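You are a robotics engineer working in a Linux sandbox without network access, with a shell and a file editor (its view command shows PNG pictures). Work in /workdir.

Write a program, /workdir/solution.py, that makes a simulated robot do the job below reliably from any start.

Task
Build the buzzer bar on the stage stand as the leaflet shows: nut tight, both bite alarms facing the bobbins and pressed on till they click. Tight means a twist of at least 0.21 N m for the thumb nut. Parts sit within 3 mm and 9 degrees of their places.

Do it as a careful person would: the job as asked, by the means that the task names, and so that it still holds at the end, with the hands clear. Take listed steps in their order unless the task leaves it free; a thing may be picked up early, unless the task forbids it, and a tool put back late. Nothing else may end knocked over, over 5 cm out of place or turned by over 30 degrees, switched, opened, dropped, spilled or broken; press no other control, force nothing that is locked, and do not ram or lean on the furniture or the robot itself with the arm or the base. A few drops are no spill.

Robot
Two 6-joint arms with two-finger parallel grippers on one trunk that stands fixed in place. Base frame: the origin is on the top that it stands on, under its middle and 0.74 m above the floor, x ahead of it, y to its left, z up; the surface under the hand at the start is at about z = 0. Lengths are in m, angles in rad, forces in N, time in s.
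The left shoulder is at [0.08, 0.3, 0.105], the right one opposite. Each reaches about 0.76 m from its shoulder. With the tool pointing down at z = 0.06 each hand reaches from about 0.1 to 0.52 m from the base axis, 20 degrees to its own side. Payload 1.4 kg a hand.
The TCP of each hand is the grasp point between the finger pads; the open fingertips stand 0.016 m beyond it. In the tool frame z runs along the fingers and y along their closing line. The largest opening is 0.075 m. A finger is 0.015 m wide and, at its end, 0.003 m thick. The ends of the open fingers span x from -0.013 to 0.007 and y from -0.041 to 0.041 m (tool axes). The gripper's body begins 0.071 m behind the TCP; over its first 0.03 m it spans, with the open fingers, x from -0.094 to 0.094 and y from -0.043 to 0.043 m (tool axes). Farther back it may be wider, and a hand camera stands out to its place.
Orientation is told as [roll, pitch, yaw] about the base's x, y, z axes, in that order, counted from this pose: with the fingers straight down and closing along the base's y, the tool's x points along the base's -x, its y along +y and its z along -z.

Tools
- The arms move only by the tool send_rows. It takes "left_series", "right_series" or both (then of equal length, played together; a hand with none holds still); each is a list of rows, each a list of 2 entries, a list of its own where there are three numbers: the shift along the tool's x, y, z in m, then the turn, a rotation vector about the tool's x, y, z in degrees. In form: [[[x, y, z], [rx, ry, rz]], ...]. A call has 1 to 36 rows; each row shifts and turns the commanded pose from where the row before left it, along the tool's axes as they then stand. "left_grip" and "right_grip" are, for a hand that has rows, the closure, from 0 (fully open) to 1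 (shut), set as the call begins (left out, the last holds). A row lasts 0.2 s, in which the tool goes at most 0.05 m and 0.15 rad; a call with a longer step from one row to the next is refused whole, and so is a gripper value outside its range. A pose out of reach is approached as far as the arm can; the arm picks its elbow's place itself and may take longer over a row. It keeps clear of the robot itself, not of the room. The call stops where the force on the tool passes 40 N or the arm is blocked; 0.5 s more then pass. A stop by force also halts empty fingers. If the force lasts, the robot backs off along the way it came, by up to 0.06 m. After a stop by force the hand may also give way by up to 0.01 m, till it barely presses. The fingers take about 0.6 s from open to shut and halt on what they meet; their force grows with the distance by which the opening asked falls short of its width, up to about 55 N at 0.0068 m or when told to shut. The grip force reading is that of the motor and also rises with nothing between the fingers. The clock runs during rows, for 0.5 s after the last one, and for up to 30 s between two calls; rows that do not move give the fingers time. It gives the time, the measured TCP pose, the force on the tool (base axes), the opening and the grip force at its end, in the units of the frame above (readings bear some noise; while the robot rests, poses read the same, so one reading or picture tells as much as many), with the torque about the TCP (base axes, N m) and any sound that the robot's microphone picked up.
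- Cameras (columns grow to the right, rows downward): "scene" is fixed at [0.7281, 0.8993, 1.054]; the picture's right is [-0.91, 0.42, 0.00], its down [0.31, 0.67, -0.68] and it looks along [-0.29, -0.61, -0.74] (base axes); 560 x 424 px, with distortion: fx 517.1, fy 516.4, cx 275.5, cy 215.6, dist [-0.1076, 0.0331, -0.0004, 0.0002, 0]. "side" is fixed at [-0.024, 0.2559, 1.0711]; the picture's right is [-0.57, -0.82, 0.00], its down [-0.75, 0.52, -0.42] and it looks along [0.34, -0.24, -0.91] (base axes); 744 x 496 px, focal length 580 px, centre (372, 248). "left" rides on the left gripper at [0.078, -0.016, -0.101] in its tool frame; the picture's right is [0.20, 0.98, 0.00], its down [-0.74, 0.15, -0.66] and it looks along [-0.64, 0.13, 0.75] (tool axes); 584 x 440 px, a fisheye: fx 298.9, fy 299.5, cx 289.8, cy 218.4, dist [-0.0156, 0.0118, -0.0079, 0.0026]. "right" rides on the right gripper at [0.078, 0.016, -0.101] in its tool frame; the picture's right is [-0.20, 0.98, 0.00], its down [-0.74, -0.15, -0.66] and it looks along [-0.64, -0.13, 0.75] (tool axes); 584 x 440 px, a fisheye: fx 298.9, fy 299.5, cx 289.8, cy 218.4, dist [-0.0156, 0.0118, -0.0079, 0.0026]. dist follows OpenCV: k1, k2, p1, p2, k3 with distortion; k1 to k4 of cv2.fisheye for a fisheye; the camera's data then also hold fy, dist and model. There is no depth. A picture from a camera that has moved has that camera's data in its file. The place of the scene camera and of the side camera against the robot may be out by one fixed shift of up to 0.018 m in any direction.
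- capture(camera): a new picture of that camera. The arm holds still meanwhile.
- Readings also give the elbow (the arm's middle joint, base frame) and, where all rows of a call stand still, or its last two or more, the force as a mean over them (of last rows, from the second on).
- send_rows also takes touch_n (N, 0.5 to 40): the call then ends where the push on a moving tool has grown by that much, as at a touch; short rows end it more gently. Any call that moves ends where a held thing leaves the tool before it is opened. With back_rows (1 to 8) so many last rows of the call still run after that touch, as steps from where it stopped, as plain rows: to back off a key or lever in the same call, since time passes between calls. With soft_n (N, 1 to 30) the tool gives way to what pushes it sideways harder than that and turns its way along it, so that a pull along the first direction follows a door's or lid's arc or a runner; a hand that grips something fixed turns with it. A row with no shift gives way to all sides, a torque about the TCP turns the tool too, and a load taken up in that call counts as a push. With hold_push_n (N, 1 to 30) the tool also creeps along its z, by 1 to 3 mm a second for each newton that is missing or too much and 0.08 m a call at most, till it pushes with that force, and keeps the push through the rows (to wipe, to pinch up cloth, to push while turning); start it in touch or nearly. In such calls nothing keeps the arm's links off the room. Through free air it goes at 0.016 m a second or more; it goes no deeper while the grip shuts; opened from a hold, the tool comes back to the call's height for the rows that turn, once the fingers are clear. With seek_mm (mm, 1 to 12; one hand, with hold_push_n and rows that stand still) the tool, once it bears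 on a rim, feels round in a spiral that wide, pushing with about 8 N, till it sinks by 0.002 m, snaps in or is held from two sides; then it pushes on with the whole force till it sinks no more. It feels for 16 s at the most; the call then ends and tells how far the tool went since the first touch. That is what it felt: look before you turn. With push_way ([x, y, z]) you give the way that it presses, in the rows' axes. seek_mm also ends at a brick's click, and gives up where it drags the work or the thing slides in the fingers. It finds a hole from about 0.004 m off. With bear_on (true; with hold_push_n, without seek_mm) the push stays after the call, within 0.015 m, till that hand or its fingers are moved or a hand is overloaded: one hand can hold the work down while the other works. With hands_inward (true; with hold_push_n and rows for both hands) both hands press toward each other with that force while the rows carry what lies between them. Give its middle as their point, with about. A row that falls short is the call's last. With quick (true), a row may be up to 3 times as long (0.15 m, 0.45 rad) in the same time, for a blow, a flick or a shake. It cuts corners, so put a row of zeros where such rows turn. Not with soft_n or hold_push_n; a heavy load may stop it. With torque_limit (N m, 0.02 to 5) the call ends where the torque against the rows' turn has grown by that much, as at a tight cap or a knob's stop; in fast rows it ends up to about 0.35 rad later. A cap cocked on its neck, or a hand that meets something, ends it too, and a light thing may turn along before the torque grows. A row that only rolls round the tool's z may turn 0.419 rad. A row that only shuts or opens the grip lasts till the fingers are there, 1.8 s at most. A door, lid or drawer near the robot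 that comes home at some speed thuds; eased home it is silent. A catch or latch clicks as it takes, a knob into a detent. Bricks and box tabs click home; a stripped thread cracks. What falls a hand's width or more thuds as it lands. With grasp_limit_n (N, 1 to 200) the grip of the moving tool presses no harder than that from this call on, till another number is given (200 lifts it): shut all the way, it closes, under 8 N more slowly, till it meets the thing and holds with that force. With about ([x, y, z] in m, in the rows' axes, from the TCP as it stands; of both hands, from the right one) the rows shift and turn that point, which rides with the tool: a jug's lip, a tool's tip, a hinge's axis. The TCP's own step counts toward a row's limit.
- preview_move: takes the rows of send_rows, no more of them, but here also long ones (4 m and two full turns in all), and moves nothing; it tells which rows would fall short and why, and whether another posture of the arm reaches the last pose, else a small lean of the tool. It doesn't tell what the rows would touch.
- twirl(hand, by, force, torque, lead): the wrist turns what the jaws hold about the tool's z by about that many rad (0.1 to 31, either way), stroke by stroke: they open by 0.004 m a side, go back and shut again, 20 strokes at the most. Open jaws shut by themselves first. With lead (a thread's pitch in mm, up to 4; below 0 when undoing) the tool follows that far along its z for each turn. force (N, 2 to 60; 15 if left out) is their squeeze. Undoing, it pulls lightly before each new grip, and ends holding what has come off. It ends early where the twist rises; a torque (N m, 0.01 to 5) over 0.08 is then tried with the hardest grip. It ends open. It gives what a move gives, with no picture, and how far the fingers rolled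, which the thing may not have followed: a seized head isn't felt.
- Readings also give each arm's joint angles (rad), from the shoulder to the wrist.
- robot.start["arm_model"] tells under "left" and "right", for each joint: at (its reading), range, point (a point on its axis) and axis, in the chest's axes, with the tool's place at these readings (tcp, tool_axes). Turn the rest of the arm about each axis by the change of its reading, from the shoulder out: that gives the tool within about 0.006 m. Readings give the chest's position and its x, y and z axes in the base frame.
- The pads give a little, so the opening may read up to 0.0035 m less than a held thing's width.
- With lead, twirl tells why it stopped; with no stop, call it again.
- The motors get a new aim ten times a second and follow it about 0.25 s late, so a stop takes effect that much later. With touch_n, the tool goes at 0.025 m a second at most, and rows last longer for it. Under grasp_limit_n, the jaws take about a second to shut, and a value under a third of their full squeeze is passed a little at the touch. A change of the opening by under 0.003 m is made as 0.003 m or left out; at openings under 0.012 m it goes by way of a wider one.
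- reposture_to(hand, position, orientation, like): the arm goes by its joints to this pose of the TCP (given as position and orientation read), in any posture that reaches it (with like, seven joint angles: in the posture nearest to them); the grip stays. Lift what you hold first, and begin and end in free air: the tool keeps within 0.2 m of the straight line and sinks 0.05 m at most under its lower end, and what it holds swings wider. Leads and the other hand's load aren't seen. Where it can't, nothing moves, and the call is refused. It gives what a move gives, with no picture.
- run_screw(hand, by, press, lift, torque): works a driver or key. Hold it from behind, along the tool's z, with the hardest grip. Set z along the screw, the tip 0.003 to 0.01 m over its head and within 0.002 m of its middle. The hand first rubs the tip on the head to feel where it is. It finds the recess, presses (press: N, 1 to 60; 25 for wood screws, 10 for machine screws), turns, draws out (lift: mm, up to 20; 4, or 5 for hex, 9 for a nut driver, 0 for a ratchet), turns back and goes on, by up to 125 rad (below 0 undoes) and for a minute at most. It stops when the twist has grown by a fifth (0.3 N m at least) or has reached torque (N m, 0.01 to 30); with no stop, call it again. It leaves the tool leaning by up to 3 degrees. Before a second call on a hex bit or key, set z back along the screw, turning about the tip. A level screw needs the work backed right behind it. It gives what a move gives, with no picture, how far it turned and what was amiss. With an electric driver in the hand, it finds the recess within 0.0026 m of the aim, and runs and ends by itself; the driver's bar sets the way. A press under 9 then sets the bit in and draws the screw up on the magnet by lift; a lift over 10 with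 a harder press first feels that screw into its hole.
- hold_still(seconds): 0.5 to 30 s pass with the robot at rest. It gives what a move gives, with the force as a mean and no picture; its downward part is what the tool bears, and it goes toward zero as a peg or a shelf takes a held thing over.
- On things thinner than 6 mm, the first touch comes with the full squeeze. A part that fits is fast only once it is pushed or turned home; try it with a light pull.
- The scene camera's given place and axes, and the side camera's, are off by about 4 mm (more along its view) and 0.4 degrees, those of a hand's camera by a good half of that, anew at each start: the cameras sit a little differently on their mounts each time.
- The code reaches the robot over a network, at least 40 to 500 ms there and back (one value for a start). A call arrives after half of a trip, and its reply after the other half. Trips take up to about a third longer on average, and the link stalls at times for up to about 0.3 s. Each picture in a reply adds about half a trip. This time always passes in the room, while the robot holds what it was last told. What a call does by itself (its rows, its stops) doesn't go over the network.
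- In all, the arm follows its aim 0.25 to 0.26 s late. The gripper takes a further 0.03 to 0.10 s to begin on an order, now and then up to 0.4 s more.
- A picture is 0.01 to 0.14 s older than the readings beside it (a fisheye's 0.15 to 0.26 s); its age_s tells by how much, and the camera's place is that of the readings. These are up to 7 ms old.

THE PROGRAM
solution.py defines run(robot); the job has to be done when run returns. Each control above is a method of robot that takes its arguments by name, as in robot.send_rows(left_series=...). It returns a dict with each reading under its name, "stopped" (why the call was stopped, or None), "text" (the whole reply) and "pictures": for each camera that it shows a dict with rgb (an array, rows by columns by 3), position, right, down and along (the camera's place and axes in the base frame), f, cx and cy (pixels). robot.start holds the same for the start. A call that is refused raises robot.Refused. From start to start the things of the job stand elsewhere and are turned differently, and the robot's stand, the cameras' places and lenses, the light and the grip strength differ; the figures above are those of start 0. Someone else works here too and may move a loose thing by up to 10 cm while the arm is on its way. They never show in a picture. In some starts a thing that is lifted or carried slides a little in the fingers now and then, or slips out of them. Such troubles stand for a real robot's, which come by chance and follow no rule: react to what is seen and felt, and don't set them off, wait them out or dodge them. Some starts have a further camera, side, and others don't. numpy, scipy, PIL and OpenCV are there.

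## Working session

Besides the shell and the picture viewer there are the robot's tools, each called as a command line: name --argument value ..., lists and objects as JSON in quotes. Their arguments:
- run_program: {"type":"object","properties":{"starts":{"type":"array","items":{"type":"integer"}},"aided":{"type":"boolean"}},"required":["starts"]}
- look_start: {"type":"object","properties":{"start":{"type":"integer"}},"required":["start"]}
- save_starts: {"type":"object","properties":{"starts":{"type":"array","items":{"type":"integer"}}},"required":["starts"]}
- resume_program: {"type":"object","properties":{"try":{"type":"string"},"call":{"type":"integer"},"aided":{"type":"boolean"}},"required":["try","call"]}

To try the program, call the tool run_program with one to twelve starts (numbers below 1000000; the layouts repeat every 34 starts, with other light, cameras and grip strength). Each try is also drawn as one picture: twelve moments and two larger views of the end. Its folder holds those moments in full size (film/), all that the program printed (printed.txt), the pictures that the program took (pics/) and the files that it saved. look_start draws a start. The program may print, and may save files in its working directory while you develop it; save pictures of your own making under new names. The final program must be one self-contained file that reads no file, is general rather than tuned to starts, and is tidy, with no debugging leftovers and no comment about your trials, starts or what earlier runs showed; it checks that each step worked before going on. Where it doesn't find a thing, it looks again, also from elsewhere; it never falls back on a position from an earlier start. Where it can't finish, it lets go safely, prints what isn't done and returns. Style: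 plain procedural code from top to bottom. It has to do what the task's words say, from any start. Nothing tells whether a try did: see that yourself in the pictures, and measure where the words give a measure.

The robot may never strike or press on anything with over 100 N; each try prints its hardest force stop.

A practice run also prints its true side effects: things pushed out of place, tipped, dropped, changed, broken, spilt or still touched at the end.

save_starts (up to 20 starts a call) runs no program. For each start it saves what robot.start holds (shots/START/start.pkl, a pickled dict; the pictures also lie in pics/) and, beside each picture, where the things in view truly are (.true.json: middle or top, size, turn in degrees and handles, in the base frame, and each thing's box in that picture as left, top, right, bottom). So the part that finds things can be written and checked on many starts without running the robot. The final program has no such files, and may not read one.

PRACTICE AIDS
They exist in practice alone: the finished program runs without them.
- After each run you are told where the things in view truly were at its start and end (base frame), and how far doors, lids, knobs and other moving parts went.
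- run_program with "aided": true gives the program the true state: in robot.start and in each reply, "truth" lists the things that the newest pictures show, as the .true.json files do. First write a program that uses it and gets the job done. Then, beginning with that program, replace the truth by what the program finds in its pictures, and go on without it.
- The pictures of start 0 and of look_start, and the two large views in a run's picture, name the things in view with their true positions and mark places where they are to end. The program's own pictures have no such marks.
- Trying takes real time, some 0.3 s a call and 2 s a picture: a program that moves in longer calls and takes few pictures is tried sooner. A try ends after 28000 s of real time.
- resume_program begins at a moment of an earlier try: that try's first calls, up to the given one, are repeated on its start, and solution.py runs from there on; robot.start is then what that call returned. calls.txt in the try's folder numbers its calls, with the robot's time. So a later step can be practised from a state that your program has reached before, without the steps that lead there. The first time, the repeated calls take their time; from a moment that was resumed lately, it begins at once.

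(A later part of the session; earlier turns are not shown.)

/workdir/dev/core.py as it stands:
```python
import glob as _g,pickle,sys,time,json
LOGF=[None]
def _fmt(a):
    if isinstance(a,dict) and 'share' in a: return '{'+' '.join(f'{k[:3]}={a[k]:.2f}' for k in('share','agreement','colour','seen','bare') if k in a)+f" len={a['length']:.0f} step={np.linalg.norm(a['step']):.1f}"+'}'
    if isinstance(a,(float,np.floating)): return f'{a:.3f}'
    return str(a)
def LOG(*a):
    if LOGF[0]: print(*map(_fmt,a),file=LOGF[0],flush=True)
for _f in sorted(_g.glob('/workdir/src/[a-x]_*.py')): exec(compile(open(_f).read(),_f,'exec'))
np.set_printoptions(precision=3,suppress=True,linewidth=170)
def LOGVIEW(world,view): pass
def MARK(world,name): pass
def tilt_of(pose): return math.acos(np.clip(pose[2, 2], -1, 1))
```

run_program --starts '[170,171,172,173,174,175,176,178,179,180]'

```text
start 170: the program ran to its end; ended at 1247 s after 507 calls; force stops 0; side effects: none; picture: runs/034_start170/film.png
truly, at the start (base frame, m): buzzer bar middle [0.167, 0.053, 0.022], turned 3.0 degrees; bobbin arm middle [0.501, 0.375, 0.014], turned 7.0 degrees; snag ears middle [0.338, 0.198, 0.06], turned 47.0 degrees; red bobbin middle [0.495, 0.116, 0.014], turned -162.0 degrees; bobbin arm middle [0.193, -0.104, 0.014], turned -167.0 degrees; snag ears middle [0.269, -0.192, 0.06], turned 121.0 degrees; blue bobbin middle [0.435, 0.01, 0.014], turned 64.0 degrees; thumb nut middle [0.36, -0.207, 0.006], turned -91.0 degrees; red bite alarm middle [0.204, 0.213, 0.016], turned -63.0 degrees; blue bite alarm middle [0.447, -0.116, 0.016], turned -9.0 degrees; peg block middle [0.39, -0.29, 0.012], turned -90.0 degrees; peg block middle [0.39, 0.29, 0.012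], turned -90.0 degrees; leaflet middle [0.695, -0.126, 0.133], turned -88.0 degrees
truly, at the end (base frame, m): buzzer bar middle [0.355, 0.0, 0.084], turned -91.0 degrees; bobbin arm middle [0.314, 0.085, 0.09], turned -90.0 degrees; snag ears middle [0.349, 0.085, 0.145], turned -90.0 degrees; red bobbin middle [0.283, 0.085, 0.096], turned -140.0 degrees; bobbin arm middle [0.312, -0.085, 0.09], turned -89.0 degrees; snag ears middle [0.346, -0.085, 0.145], turned -90.0 degrees; blue bobbin middle [0.281, -0.085, 0.096], turned -30.0 degrees; thumb nut middle [0.37, 0.0, 0.082], turned -115.0 degrees; red bite alarm middle [0.339, 0.085, 0.136], turned -91.0 degrees; blue bite alarm middle [0.337, -0.085, 0.136], turned -92.0 degrees; peg block middle [0.39, -0.29, 0.012], turned -90.0 degrees; peg block middle [0.39, 0.29, 0.012], turned -90.0 degrees
The buzzer bar is built.

start 171: the program ran to its end; ended at 1057 s after 514 calls; force stops 0; side effects: none; picture: runs/034_start171/film.png
truly, at the start (base frame, m): buzzer bar middle [0.254, 0.027, 0.022], turned -50.0 degrees; bobbin arm middle [0.104, 0.12, 0.014], turned -116.0 degrees; snag ears middle [0.526, 0.221, 0.06], turned -100.0 degrees; red bobbin middle [0.302, 0.367, 0.014], turned 26.0 degrees; bobbin arm middle [0.433, -0.064, 0.014], turned -50.0 degrees; snag ears middle [0.498, -0.208, 0.06], turned -90.0 degrees; blue bobbin middle [0.202, -0.141, 0.014], turned -6.0 degrees; thumb nut middle [0.504, 0.015, 0.006], turned -162.0 degrees; red bite alarm middle [0.395, 0.075, 0.017], turned 23.0 degrees; blue bite alarm middle [0.22, -0.197, 0.016], turned 24.0 degrees; peg block middle [0.39, -0.29, 0.012], turned -90.0 degrees; peg block middle [0.39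, 0.29, 0.012], turned -90.0 degrees; leaflet middle [0.661, -0.079, 0.133], turned -86.0 degrees
truly, at the end (base frame, m): buzzer bar middle [0.355, 0.0, 0.084], turned -90.0 degrees; bobbin arm middle [0.313, 0.085, 0.09], turned -90.0 degrees; snag ears middle [0.349, 0.085, 0.145], turned -90.0 degrees; red bobbin middle [0.283, 0.085, 0.096], turned -66.0 degrees; bobbin arm middle [0.312, -0.083, 0.09], turned -94.0 degrees; snag ears middle [0.348, -0.085, 0.145], turned -93.0 degrees; blue bobbin middle [0.282, -0.08, 0.096], turned -157.0 degrees; thumb nut middle [0.37, 0.0, 0.082], turned -153.0 degrees; red bite alarm middle [0.338, 0.085, 0.136], turned -90.0 degrees; blue bite alarm middle [0.338, -0.085, 0.136], turned -91.0 degrees; peg block middle [0.39, -0.29, 0.012], turned -90.0 degrees; peg block middle [0.39, 0.29, 0.012], turned -90.0 degrees
The buzzer bar is built.

start 172: the program ran to its end; ended at 1563 s after 695 calls; force stops 0; side effects: none; picture: runs/034_start172/film.png
truly, at the start (base frame, m): buzzer bar middle [0.232, 0.079, 0.022], turned -79.0 degrees; bobbin arm middle [0.604, 0.492, 0.014], turned 4.0 degrees; snag ears middle [0.446, 0.186, 0.06], turned 152.0 degrees; red bobbin middle [0.186, 0.344, 0.014], turned -126.0 degrees; bobbin arm middle [0.516, 0.104, 0.014], turned -16.0 degrees; snag ears middle [0.123, 0.202, 0.06], turned 143.0 degrees; blue bobbin middle [0.083, 0.049, 0.014], turned -87.0 degrees; thumb nut middle [0.263, -0.109, 0.006], turned 25.0 degrees; red bite alarm middle [0.317, 0.329, 0.016], turned 55.0 degrees; blue bite alarm middle [0.225, -0.117, 0.016], turned 35.0 degrees; peg block middle [0.552, 0.354, 0.012], turned -135.0 degrees; peg block middle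 [0.141, -0.057, 0.012], turned -135.0 degrees; leaflet middle [0.553, -0.088, 0.133], turned -138.0 degrees
truly, at the end (base frame, m): buzzer bar middle [0.322, 0.174, 0.084], turned -135.0 degrees; bobbin arm middle [0.353, 0.264, 0.09], turned -138.0 degrees; snag ears middle [0.377, 0.237, 0.145], turned -138.0 degrees; red bobbin middle [0.333, 0.288, 0.096], turned -81.0 degrees; bobbin arm middle [0.231, 0.143, 0.09], turned -134.0 degrees; snag ears middle [0.256, 0.119, 0.145], turned -135.0 degrees; blue bobbin middle [0.21, 0.164, 0.096], turned 140.0 degrees; thumb nut middle [0.332, 0.163, 0.082], turned 55.0 degrees; red bite alarm middle [0.37, 0.245, 0.136], turned -135.0 degrees; blue bite alarm middle [0.249, 0.126, 0.136], turned -136.0 degrees; peg block middle [0.141, -0.057, 0.012], turned -135.0 degrees; leaflet middle [0.553, -0.088, 0.133], turned -138.0 degrees; peg block middle [0.552, 0.354, 0.012], turned -135.0 degrees
The buzzer bar is built.

start 173: the program ran to its end; ended at 1111 s after 471 calls; force stops 0; side effects: none; picture: runs/034_start173/film.png
truly, at the start (base frame, m): buzzer bar middle [0.323, 0.147, 0.022], turned 49.0 degrees; bobbin arm middle [0.387, 0.326, 0.014], turned -19.0 degrees; snag ears middle [0.465, 0.243, 0.06], turned -7.0 degrees; red bobbin middle [0.416, 0.042, 0.014], turned 17.0 degrees; bobbin arm middle [0.255, -0.141, 0.014], turned -155.0 degrees; snag ears middle [0.081, -0.044, 0.06], turned -57.0 degrees; blue bobbin middle [0.303, -0.089, 0.014], turned -163.0 degrees; thumb nut middle [0.237, 0.242, 0.006], turned -97.0 degrees; red bite alarm middle [0.585, 0.084, 0.016], turned -147.0 degrees; blue bite alarm middle [0.234, 0.005, 0.017], turned -92.0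 degrees; leaflet middle [0.543, -0.237, 0.133], turned -136.0 degrees; peg block middle [0.141, -0.198, 0.012], turned -135.0 degrees; peg block middle [0.623, 0.13, 0.012], turned -144.0 degrees
truly, at the end (base frame, m): buzzer bar middle [0.322, 0.032, 0.084], turned -136.0 degrees; bobbin arm middle [0.354, 0.122, 0.09], turned -135.0 degrees; snag ears middle [0.379, 0.096, 0.145], turned -136.0 degrees; red bobbin middle [0.332, 0.144, 0.096], turned 106.0 degrees; bobbin arm middle [0.231, 0.004, 0.09], turned -136.0 degrees; snag ears middle [0.256, -0.022, 0.145], turned -136.0 degrees; blue bobbin middle [0.21, 0.026, 0.096], turned -69.0 degrees; thumb nut middle [0.332, 0.021, 0.082], turned -35.0 degrees; red bite alarm middle [0.371, 0.103, 0.136], turned -136.0 degrees; blue bite alarm middle [0.249, -0.014, 0.136], turned -136.0 degrees; peg block middle [0.141, -0.198, 0.012], turned -135.0 degrees; leaflet middle [0.543, -0.237, 0.133], turned -136.0 degrees
The buzzer bar is built.

start 174: the program ran to its end; ended at 1050 s after 440 calls; force stops 0; side effects: none; picture: runs/034_start174/film.png
truly, at the start (base frame, m): buzzer bar middle [0.195, -0.164, 0.022], turned -6.0 degrees; bobbin arm middle [0.39, 0.058, 0.014], turned -14.0 degrees; snag ears middle [0.236, 0.195, 0.06], turned -58.0 degrees; red bobbin middle [0.383, -0.211, 0.014], turned -163.0 degrees; bobbin arm middle [0.455, -0.049, 0.014], turned 19.0 degrees; snag ears middle [0.248, -0.325, 0.06], turned 104.0 degrees; blue bobbin middle [0.318, -0.378, 0.014], turned -78.0 degrees; thumb nut middle [0.527, -0.098, 0.006], turned -153.0 degrees; red bite alarm middle [0.377, 0.277, 0.016], turned 71.0 degrees; blue bite alarm middle [0.409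, -0.38, 0.026], turned -166.0 degrees; peg block middle [0.405, -0.335, 0.012], turned -100.0 degrees; peg block middle [0.39, 0.19, 0.012], turned -90.0 degrees; leaflet middle [0.695, -0.056, 0.133], turned -94.0 degrees
truly, at the end (base frame, m): buzzer bar middle [0.355, -0.1, 0.084], turned -90.0 degrees; bobbin arm middle [0.313, -0.015, 0.09], turned -90.0 degrees; snag ears middle [0.35, -0.015, 0.144], turned -90.0 degrees; red bobbin middle [0.335, -0.279, 0.014], turned 167.0 degrees; bobbin arm middle [0.313, -0.186, 0.09], turned -90.0 degrees; snag ears middle [0.349, -0.186, 0.144], turned -90.0 degrees; blue bobbin middle [0.318, -0.378, 0.014], turned -78.0 degrees; thumb nut middle [0.37, -0.1, 0.082], turned -177.0 degrees; red bite alarm middle [0.092, 0.008, 0.017], turned -85.0 degrees; blue bite alarm middle [0.409, -0.38, 0.026], turned -166.0 degrees; peg block middle [0.39, 0.19, 0.012], turned -90.0 degrees; peg block middle [0.405, -0.335, 0.012], turned -100.0 degrees
Not done: red alarm; blue alarm; red bobbin; blue bobbin

start 175: the program ran to its end; ended at 1376 s after 604 calls; force stops 0; side effects: none; picture: runs/034_start175/film.png
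truly, at the start (base frame, m): buzzer bar middle [0.197, 0.106, 0.022], turned -63.0 degrees; bobbin arm middle [0.168, 0.302, 0.014], turned -134.0 degrees; snag ears middle [0.253, 0.383, 0.06], turned -166.0 degrees; red bobbin middle [0.177, 0.469, 0.014], turned -34.0 degrees; bobbin arm middle [0.475, 0.094, 0.014], turned 87.0 degrees; snag ears middle [0.386, 0.124, 0.06], turned 128.0 degrees; blue bobbin middle [0.415, 0.258, 0.014], turned 128.0 degrees; thumb nut middle [0.448, 0.39, 0.006], turned 74.0 degrees; red bite alarm middle [0.202, 0.522, 0.016], turned 118.0 degrees; blue bite alarm middle [0.389, 0.21, 0.016], turned -124.0 degrees; leaflet middle [0.659, 0.2, 0.133], turned -92.0 degrees; peg block middle [0.34, 0.54, 0.012], turned -90.0 degrees; peg block middle [0.34, -0.04, 0.012], turned -90.0 degrees
truly, at the end (base frame, m): buzzer bar middle [0.305, 0.25, 0.084], turned -91.0 degrees; bobbin arm middle [0.264, 0.337, 0.09], turned -93.0 degrees; snag ears middle [0.3, 0.336, 0.145], turned -92.0 degrees; red bobbin middle [0.233, 0.338, 0.096], turned 40.0 degrees; bobbin arm middle [0.261, 0.167, 0.09], turned -93.0 degrees; snag ears middle [0.297, 0.165, 0.145], turned -92.0 degrees; blue bobbin middle [0.23, 0.168, 0.096], turned -103.0 degrees; thumb nut middle [0.32, 0.25, 0.082], turned 65.0 degrees; red bite alarm middle [0.289, 0.336, 0.136], turned -91.0 degrees; blue bite alarm middle [0.286, 0.166, 0.136], turned -91.0 degrees; peg block middle [0.34, -0.04, 0.012], turned -90.0 degrees; peg block middle [0.34, 0.54, 0.012], turned -90.0 degrees
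The buzzer bar is built.

start 176: the program ran to its end; ended at 1024 s after 490 calls; force stops 0; side effects: none; picture: runs/034_start176/film.png
truly, at the start (base frame, m): buzzer bar middle [0.372, 0.249, 0.022], turned 48.0 degrees; bobbin arm middle [0.222, 0.167, 0.014], turned 143.0 degrees; snag ears middle [0.519, 0.162, 0.06], turned -101.0 degrees; red bobbin middle [0.493, 0.364, 0.014], turned -135.0 degrees; bobbin arm middle [0.447, 0.097, 0.014], turned -76.0 degrees; snag ears middle [0.089, 0.084, 0.06], turned 106.0 degrees; blue bobbin middle [0.322, 0.062, 0.014], turned 138.0 degrees; thumb nut middle [0.391, -0.05, 0.006], turned -128.0 degrees; red bite alarm middle [0.602, 0.204, 0.016], turned -146.0 degrees; blue bite alarm middle [0.141, 0.181, 0.016], turned 139.0 degrees; peg block middle [0.212, -0.057, 0.012], turned -135.0 degrees; peg block middle [0.622, 0.354, 0.012], turned -135.0 degrees; leaflet middle [0.577, -0.11, 0.133], turned -141.0 degrees
truly, at the end (base frame, m): buzzer bar middle [0.392, 0.173, 0.084], turned -135.0 degrees; bobbin arm middle [0.303, 0.144, 0.09], turned -136.0 degrees; snag ears middle [0.448, 0.238, 0.145], turned -135.0 degrees; red bobbin middle [0.402, 0.285, 0.096], turned 166.0 degrees; bobbin arm middle [0.423, 0.263, 0.09], turned -135.0 degrees; snag ears middle [0.327, 0.118, 0.145], turned -136.0 degrees; blue bobbin middle [0.282, 0.165, 0.096], turned -158.0 degrees; thumb nut middle [0.403, 0.163, 0.082], turned -128.0 degrees; red bite alarm middle [0.441, 0.245, 0.136], turned -136.0 degrees; blue bite alarm middle [0.32, 0.126, 0.136], turned -135.0 degrees; peg block middle [0.212, -0.057, 0.012], turned -135.0 degrees; leaflet middle [0.577, -0.11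, 0.133], turned -141.0 degrees
The buzzer bar is built.

start 178: the program ran to its end; ended at 1281 s after 552 calls; force stops 0; side effects: none; picture: runs/034_start178/film.png
truly, at the start (base frame, m): buzzer bar middle [0.405, 0.05, 0.022], turned -128.0 degrees; bobbin arm middle [0.177, 0.355, 0.014], turned -149.0 degrees; snag ears middle [0.39, 0.246, 0.06], turned 175.0 degrees; red bobbin middle [0.379, 0.141, 0.014], turned -77.0 degrees; bobbin arm middle [0.148, 0.196, 0.014], turned -73.0 degrees; snag ears middle [0.08, 0.1, 0.06], turned -83.0 degrees; blue bobbin middle [0.231, -0.079, 0.014], turned -132.0 degrees; thumb nut middle [0.29, -0.073, 0.006], turned -29.0 degrees; red bite alarm middle [0.323, 0.402, 0.016], turned 22.0 degrees; blue bite alarm middle [0.219, 0.075, 0.024], turned -162.0 degrees; peg block middle [0.481, 0.283, 0.012], turned -135.0 degrees; leaflet middle [0.513, -0.105, 0.133], turned -139.0 degrees; peg block middle [0.071, -0.127, 0.012], turned -135.0 degrees
truly, at the end (base frame, m): buzzer bar middle [0.251, 0.102, 0.084], turned -135.0 degrees; bobbin arm middle [0.281, 0.192, 0.09], turned -135.0 degrees; snag ears middle [0.307, 0.167, 0.145], turned -135.0 degrees; red bobbin middle [0.259, 0.214, 0.096], turned 150.0 degrees; bobbin arm middle [0.162, 0.074, 0.09], turned -138.0 degrees; snag ears middle [0.186, 0.047, 0.145], turned -138.0 degrees; blue bobbin middle [0.141, 0.096, 0.096], turned -15.0 degrees; thumb nut middle [0.262, 0.092, 0.082], turned -18.0 degrees; red bite alarm middle [0.299, 0.174, 0.136], turned -135.0 degrees; blue bite alarm middle [0.178, 0.055, 0.136], turned -136.0 degrees; peg block middle [0.071, -0.127, 0.012], turned -135.0 degrees;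 leaflet middle [0.489, -0.093, 0.133], turned -146.0 degrees; peg block middle [0.481, 0.283, 0.012], turned -135.0 degrees
The buzzer bar is built.

start 179: the program ran to its end; ended at 1150 s after 530 calls; force stops 0; side effects: none; picture: runs/034_start179/film.png
truly, at the start (base frame, m): buzzer bar middle [0.324, 0.161, 0.022], turned -45.0 degrees; bobbin arm middle [0.457, 0.174, 0.014], turned 69.0 degrees; snag ears middle [0.679, 0.161, 0.06], turned -126.0 degrees; red bobbin middle [0.267, 0.07, 0.014], turned 42.0 degrees; bobbin arm middle [0.115, -0.095, 0.014], turned 9.0 degrees; snag ears middle [0.243, -0.127, 0.06], turned 77.0 degrees; blue bobbin middle [0.139, 0.182, 0.014], turned -157.0 degrees; thumb nut middle [0.47, 0.071, 0.006], turned -150.0 degrees; red bite alarm middle [0.568, 0.085, 0.016], turned 172.0 degrees; blue bite alarm middle [0.187, 0.034, 0.016], turned 97.0 degrees; peg block middle [0.141, -0.198, 0.012], turned -135.0 degrees; leaflet middle [0.508, -0.237, 0.133], turned -143.0 degrees; peg block middle [0.552, 0.212, 0.012], turned -135.0 degrees
truly, at the end (base frame, m): buzzer bar middle [0.322, 0.033, 0.084], turned -135.0 degrees; bobbin arm middle [0.352, 0.122, 0.09], turned -136.0 degrees; snag ears middle [0.377, 0.097, 0.145], turned -136.0 degrees; red bobbin middle [0.331, 0.145, 0.096], turned 41.0 degrees; bobbin arm middle [0.232, 0.004, 0.09], turned -138.0 degrees; snag ears middle [0.256, -0.022, 0.145], turned -137.0 degrees; blue bobbin middle [0.212, 0.027, 0.096], turned 21.0 degrees; thumb nut middle [0.332, 0.021, 0.082], turned -146.0 degrees; red bite alarm middle [0.37, 0.104, 0.136], turned -136.0 degrees; blue bite alarm middle [0.249, -0.015, 0.136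], turned -136.0 degrees; peg block middle [0.141, -0.198, 0.012], turned -135.0 degrees; leaflet middle [0.508, -0.237, 0.133], turned -143.0 degrees; peg block middle [0.552, 0.212, 0.012], turned -135.0 degrees
The buzzer bar is built.

start 180: the program ran to its end; ended at 1106 s after 531 calls; force stops 0; side effects: none; picture: runs/034_start180/film.png
truly, at the start (base frame, m): buzzer bar middle [0.552, 0.04, 0.022], turned -154.0 degrees; bobbin arm middle [0.48, 0.144, 0.014], turned -161.0 degrees; snag ears middle [0.498, 0.327, 0.06], turned -157.0 degrees; red bobbin middle [0.369, 0.154, 0.014], turned 162.0 degrees; bobbin arm middle [0.271, 0.018, 0.014], turned -91.0 degrees; snag ears middle [0.224, 0.14, 0.06], turned 62.0 degrees; blue bobbin middle [0.43, -0.1, 0.014], turned 51.0 degrees; thumb nut middle [0.326, 0.236, 0.006], turned -161.0 degrees; red bite alarm middle [0.374, 0.331, 0.016], turned 42.0 degrees; blue bite alarm middle [0.29, -0.224, 0.016], turned 97.0 degrees; peg block middle [0.314, -0.161, 0.012], turned -98.0 degrees; peg block middle [0.622, 0.283, 0.012], turned -135.0 degrees; leaflet middle [0.681, -0.097, 0.133], turned -137.0 degrees
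truly, at the end (base frame, m): buzzer bar middle [0.392, 0.103, 0.084], turned -135.0 degrees; bobbin arm middle [0.423, 0.193, 0.09], turned -135.0 degrees; snag ears middle [0.448, 0.167, 0.145], turned -135.0 degrees; red bobbin middle [0.401, 0.215, 0.096], turned 143.0 degrees; bobbin arm middle [0.302, 0.073, 0.09], turned -135.0 degrees; snag ears middle [0.328, 0.048, 0.145], turned -135.0 degrees; blue bobbin middle [0.281, 0.094, 0.096], turned 40.0 degrees; thumb nut middle [0.403, 0.092, 0.082], turned -180.0 degrees; red bite alarm middle [0.441, 0.175, 0.136], turned -135.0 degrees; blue bite alarm middle [0.32, 0.055, 0.136], turned -136.0 degrees; peg block middle [0.314, -0.161, 0.012], turned -98.0 degrees
The buzzer bar is built.
```

```bash
cd /workdir; ls runs/034_start174 runs/034_start174/pics | head -20; tail -5 runs/034_start174/calls.txt
```

```text
runs/034_start174:
calls.txt
film
film.png
pics
printed.txt
solution.py

runs/034_start174/pics:
000_left.json
000_left.png
000_right.json
000_right.png
000_scene.json
000_scene.png
000_side.json
000_side.png
004_left.json
004_left.png
005_right.json
436 1028.9 s capture
437 1034.3 s send_rows
438 1034.4 s capture
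439 1044.0 s send_rows
440 1049.8 s send_rows
```

View /workdir/runs/034_start174/film.png

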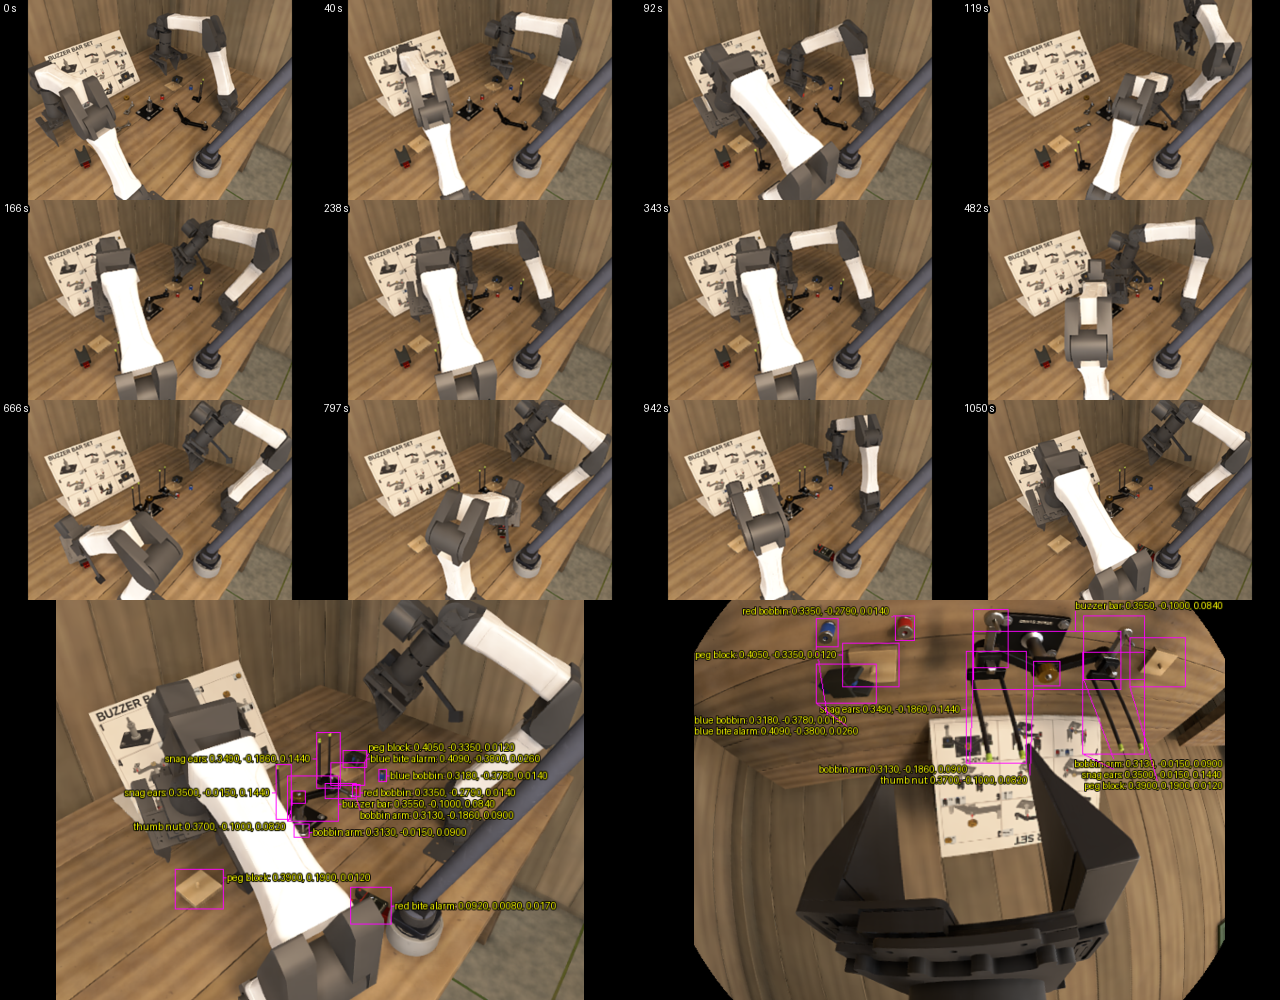

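View /workdir/runs/034_start178/film.png

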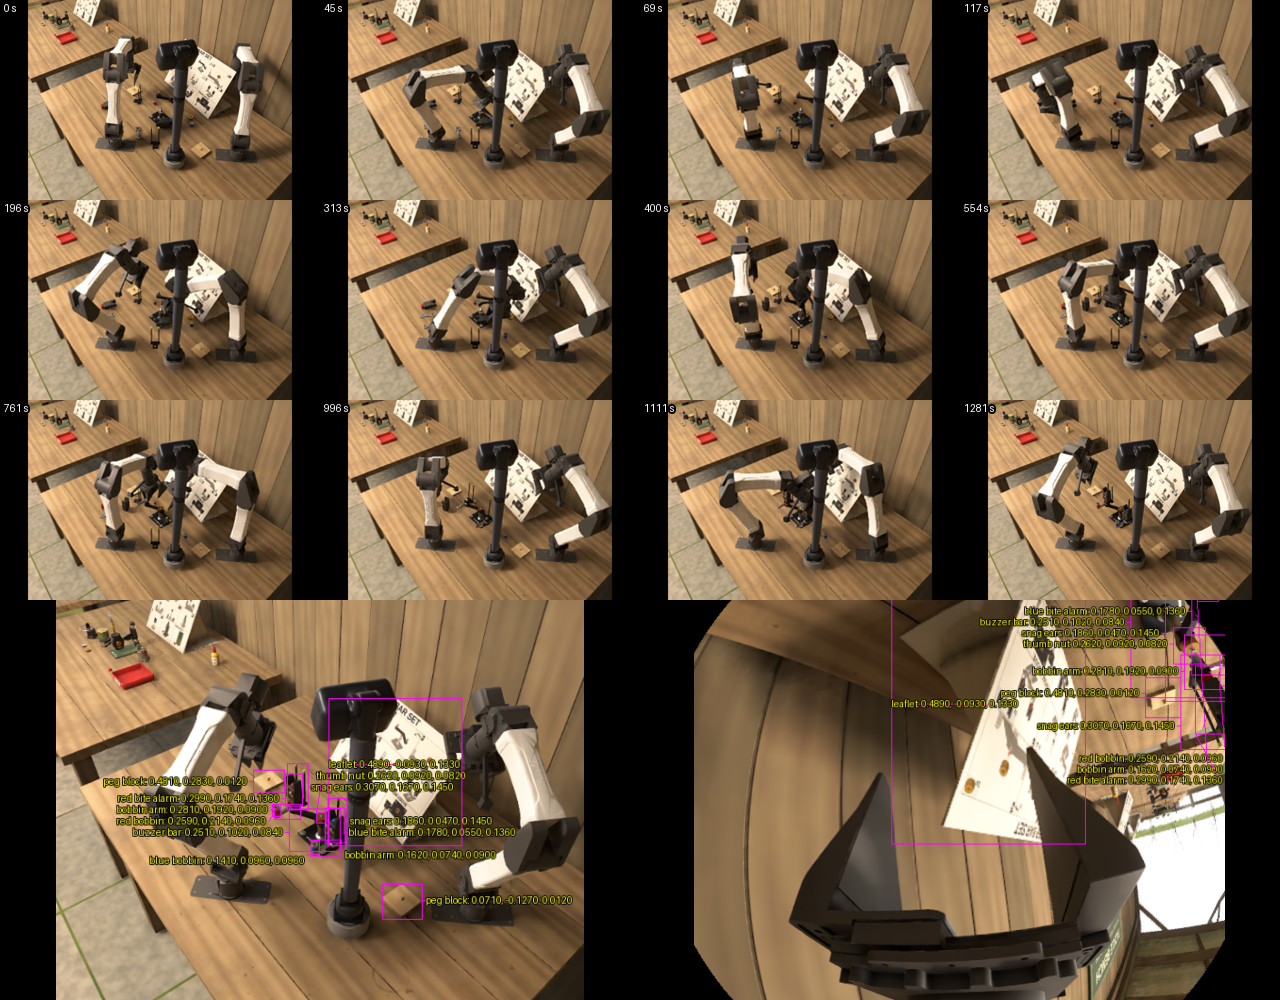

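```bash
cd /workdir; awk '$2>780' runs/034_start174/calls.txt | tr '\n' ';' | cut -c1-2500; echo; python3 - <<'E'
import glob,cv2,numpy as np
fs=sorted(glob.glob('/workdir/runs/034_start174/pics/*.png'))[-36:]
ims=[]
for f in fs:
    im=cv2.resize(cv2.imread(f),(292,220),interpolation=cv2.INTER_AREA); cv2.putText(im,f.split('/')[-1][:-4],(4,14),0,0.5,(0,255,255)); ims.append(im)
cv2.imwrite('/workdir/pics/a.png',np.vstack([np.hstack(ims[k:k+6]) for k in range(0,36,6)]))
fs=sorted(glob.glob('/workdir/runs/034_start178/pics/*right.png'))[:3]
ims=[cv2.imread(f) for f in fs]; top=np.hstack(ims)
fl=sorted(glob.glob('/workdir/runs/034_start178/film/*.png'))
b=np.hstack([cv2.resize(cv2.imread(f),(584,440)) for f in (fl[0],fl[1],fl[-1])])
cv2.imwrite('/workdir/pics/a1.png',np.vstack([top,b])); print(fs)
E
head -8 runs/034_start178/calls.txt; cat dev/risechk.py | head -30
```

```text
360 780.9 s send_rows;361 781.0 s capture;362 790.9 s send_rows;363 791.9 s send_rows;364 796.6 s send_rows;365 796.8 s capture;366 799.2 s send_rows;367 799.4 s capture;368 801.5 s send_rows;369 802.7 s send_rows;370 803.7 s send_rows;371 804.8 s send_rows;372 806.6 s send_rows;373 806.8 s capture;374 808.8 s send_rows;375 811.5 s send_rows;376 813.2 s send_rows;377 816.0 s send_rows;378 816.2 s capture;379 820.3 s send_rows;380 820.4 s capture;381 825.5 s send_rows;382 825.6 s capture;383 833.7 s send_rows;384 833.9 s capture;385 841.0 s send_rows;386 841.1 s capture;387 852.9 s send_rows;388 853.0 s capture;389 860.8 s send_rows;390 860.9 s capture;391 863.1 s send_rows;392 866.4 s send_rows;393 866.5 s capture;394 874.0 s send_rows;395 874.2 s capture;396 878.5 s send_rows;397 878.8 s capture;398 887.5 s send_rows;399 887.6 s capture;400 895.9 s send_rows;401 896.1 s capture;402 905.1 s send_rows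;403 905.2 s capture;404 913.0 s send_rows;405 913.1 s capture;406 918.0 s send_rows;407 918.1 s capture;408 925.2 s send_rows;409 925.3 s capture;410 930.9 s send_rows;411 931.0 s capture;412 942.3 s send_rows;413 943.2 s send_rows;414 943.3 s capture;415 949.9 s send_rows;416 950.0 s capture;417 955.0 s send_rows;418 955.1 s capture;419 962.5 s send_rows;420 962.6 s capture;421 968.2 s send_rows;422 968.3 s capture;423 977.7 s send_rows;424 977.9 s capture;425 985.8 s send_rows;426 986.0 s capture;427 992.5 s send_rows;428 992.6 s capture;429 999.4 s send_rows;430 999.5 s capture;431 1011.2 s send_rows;432 1011.3 s capture;433 1023.5 s send_rows;434 1023.6 s capture;435 1028.7 s send_rows;436 1028.9 s capture;437 1034.3 s send_rows;438 1034.4 s capture;439 1044.0 s send_rows;440 1049.8 s send_rows;

['/workdir/runs/034_start178/pics/000_right.png', '/workdir/runs/034_start178/pics/005_right.png', '/workdir/runs/034_start178/pics/008_right.png']
1 4.0 s send_rows
2 8.1 s send_rows
3 8.3 s capture
4 14.8 s capture
5 17.6 s capture
6 23.0 s capture
7 29.1 s send_rows
8 29.2 s capture
from plan1 import *
import core
def riseway(world,arm):
    got=[]
    f=core.follow; core.follow=lambda w,a,way,left,opening=None: got.append(way); core.rise(world,arm); core.follow=f
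    return got[0]
if __name__=='__main__':
  for s in range(34):
    world=new_world(Fake(s)); T=layout(s); out=[]
    for h,arm in world['arms'].items():
        way=riseway(world,arm)
        L=[P for n,P in T if n=='leaflet'][0]
        sc=hulls([(KINDS['leaflet']['shape'],L,0.)]); sw=hulls([(WALL,L,0.)]); so=hulls([(KINDS[n]['shape'],P,0.) for n,P in T if n!='leaflet'])
        g=lambda sc:np.min([gaps(sh,P,sc) for sh,P in arm_bodies(arm,way,OPEN)[2:]],axis=0)
        a,b,c=g(sc),g(sw),g(so)
        out.append(f"{h[0]} tcp {arm['read'][:3,3]} leaf {a[0]*1e3:.0f}>{a.min()*1e3:.0f}@{a.argmin()}/{len(a)} wall {b[0]*1e3:.0f}>{b.min()*1e3:.0f} oth {c[0]*1e3:.0f}>{c.min()*1e3:.0f}")
    print(s,L[:2,3],round(yaw_of(L)/DEG),*out)
```

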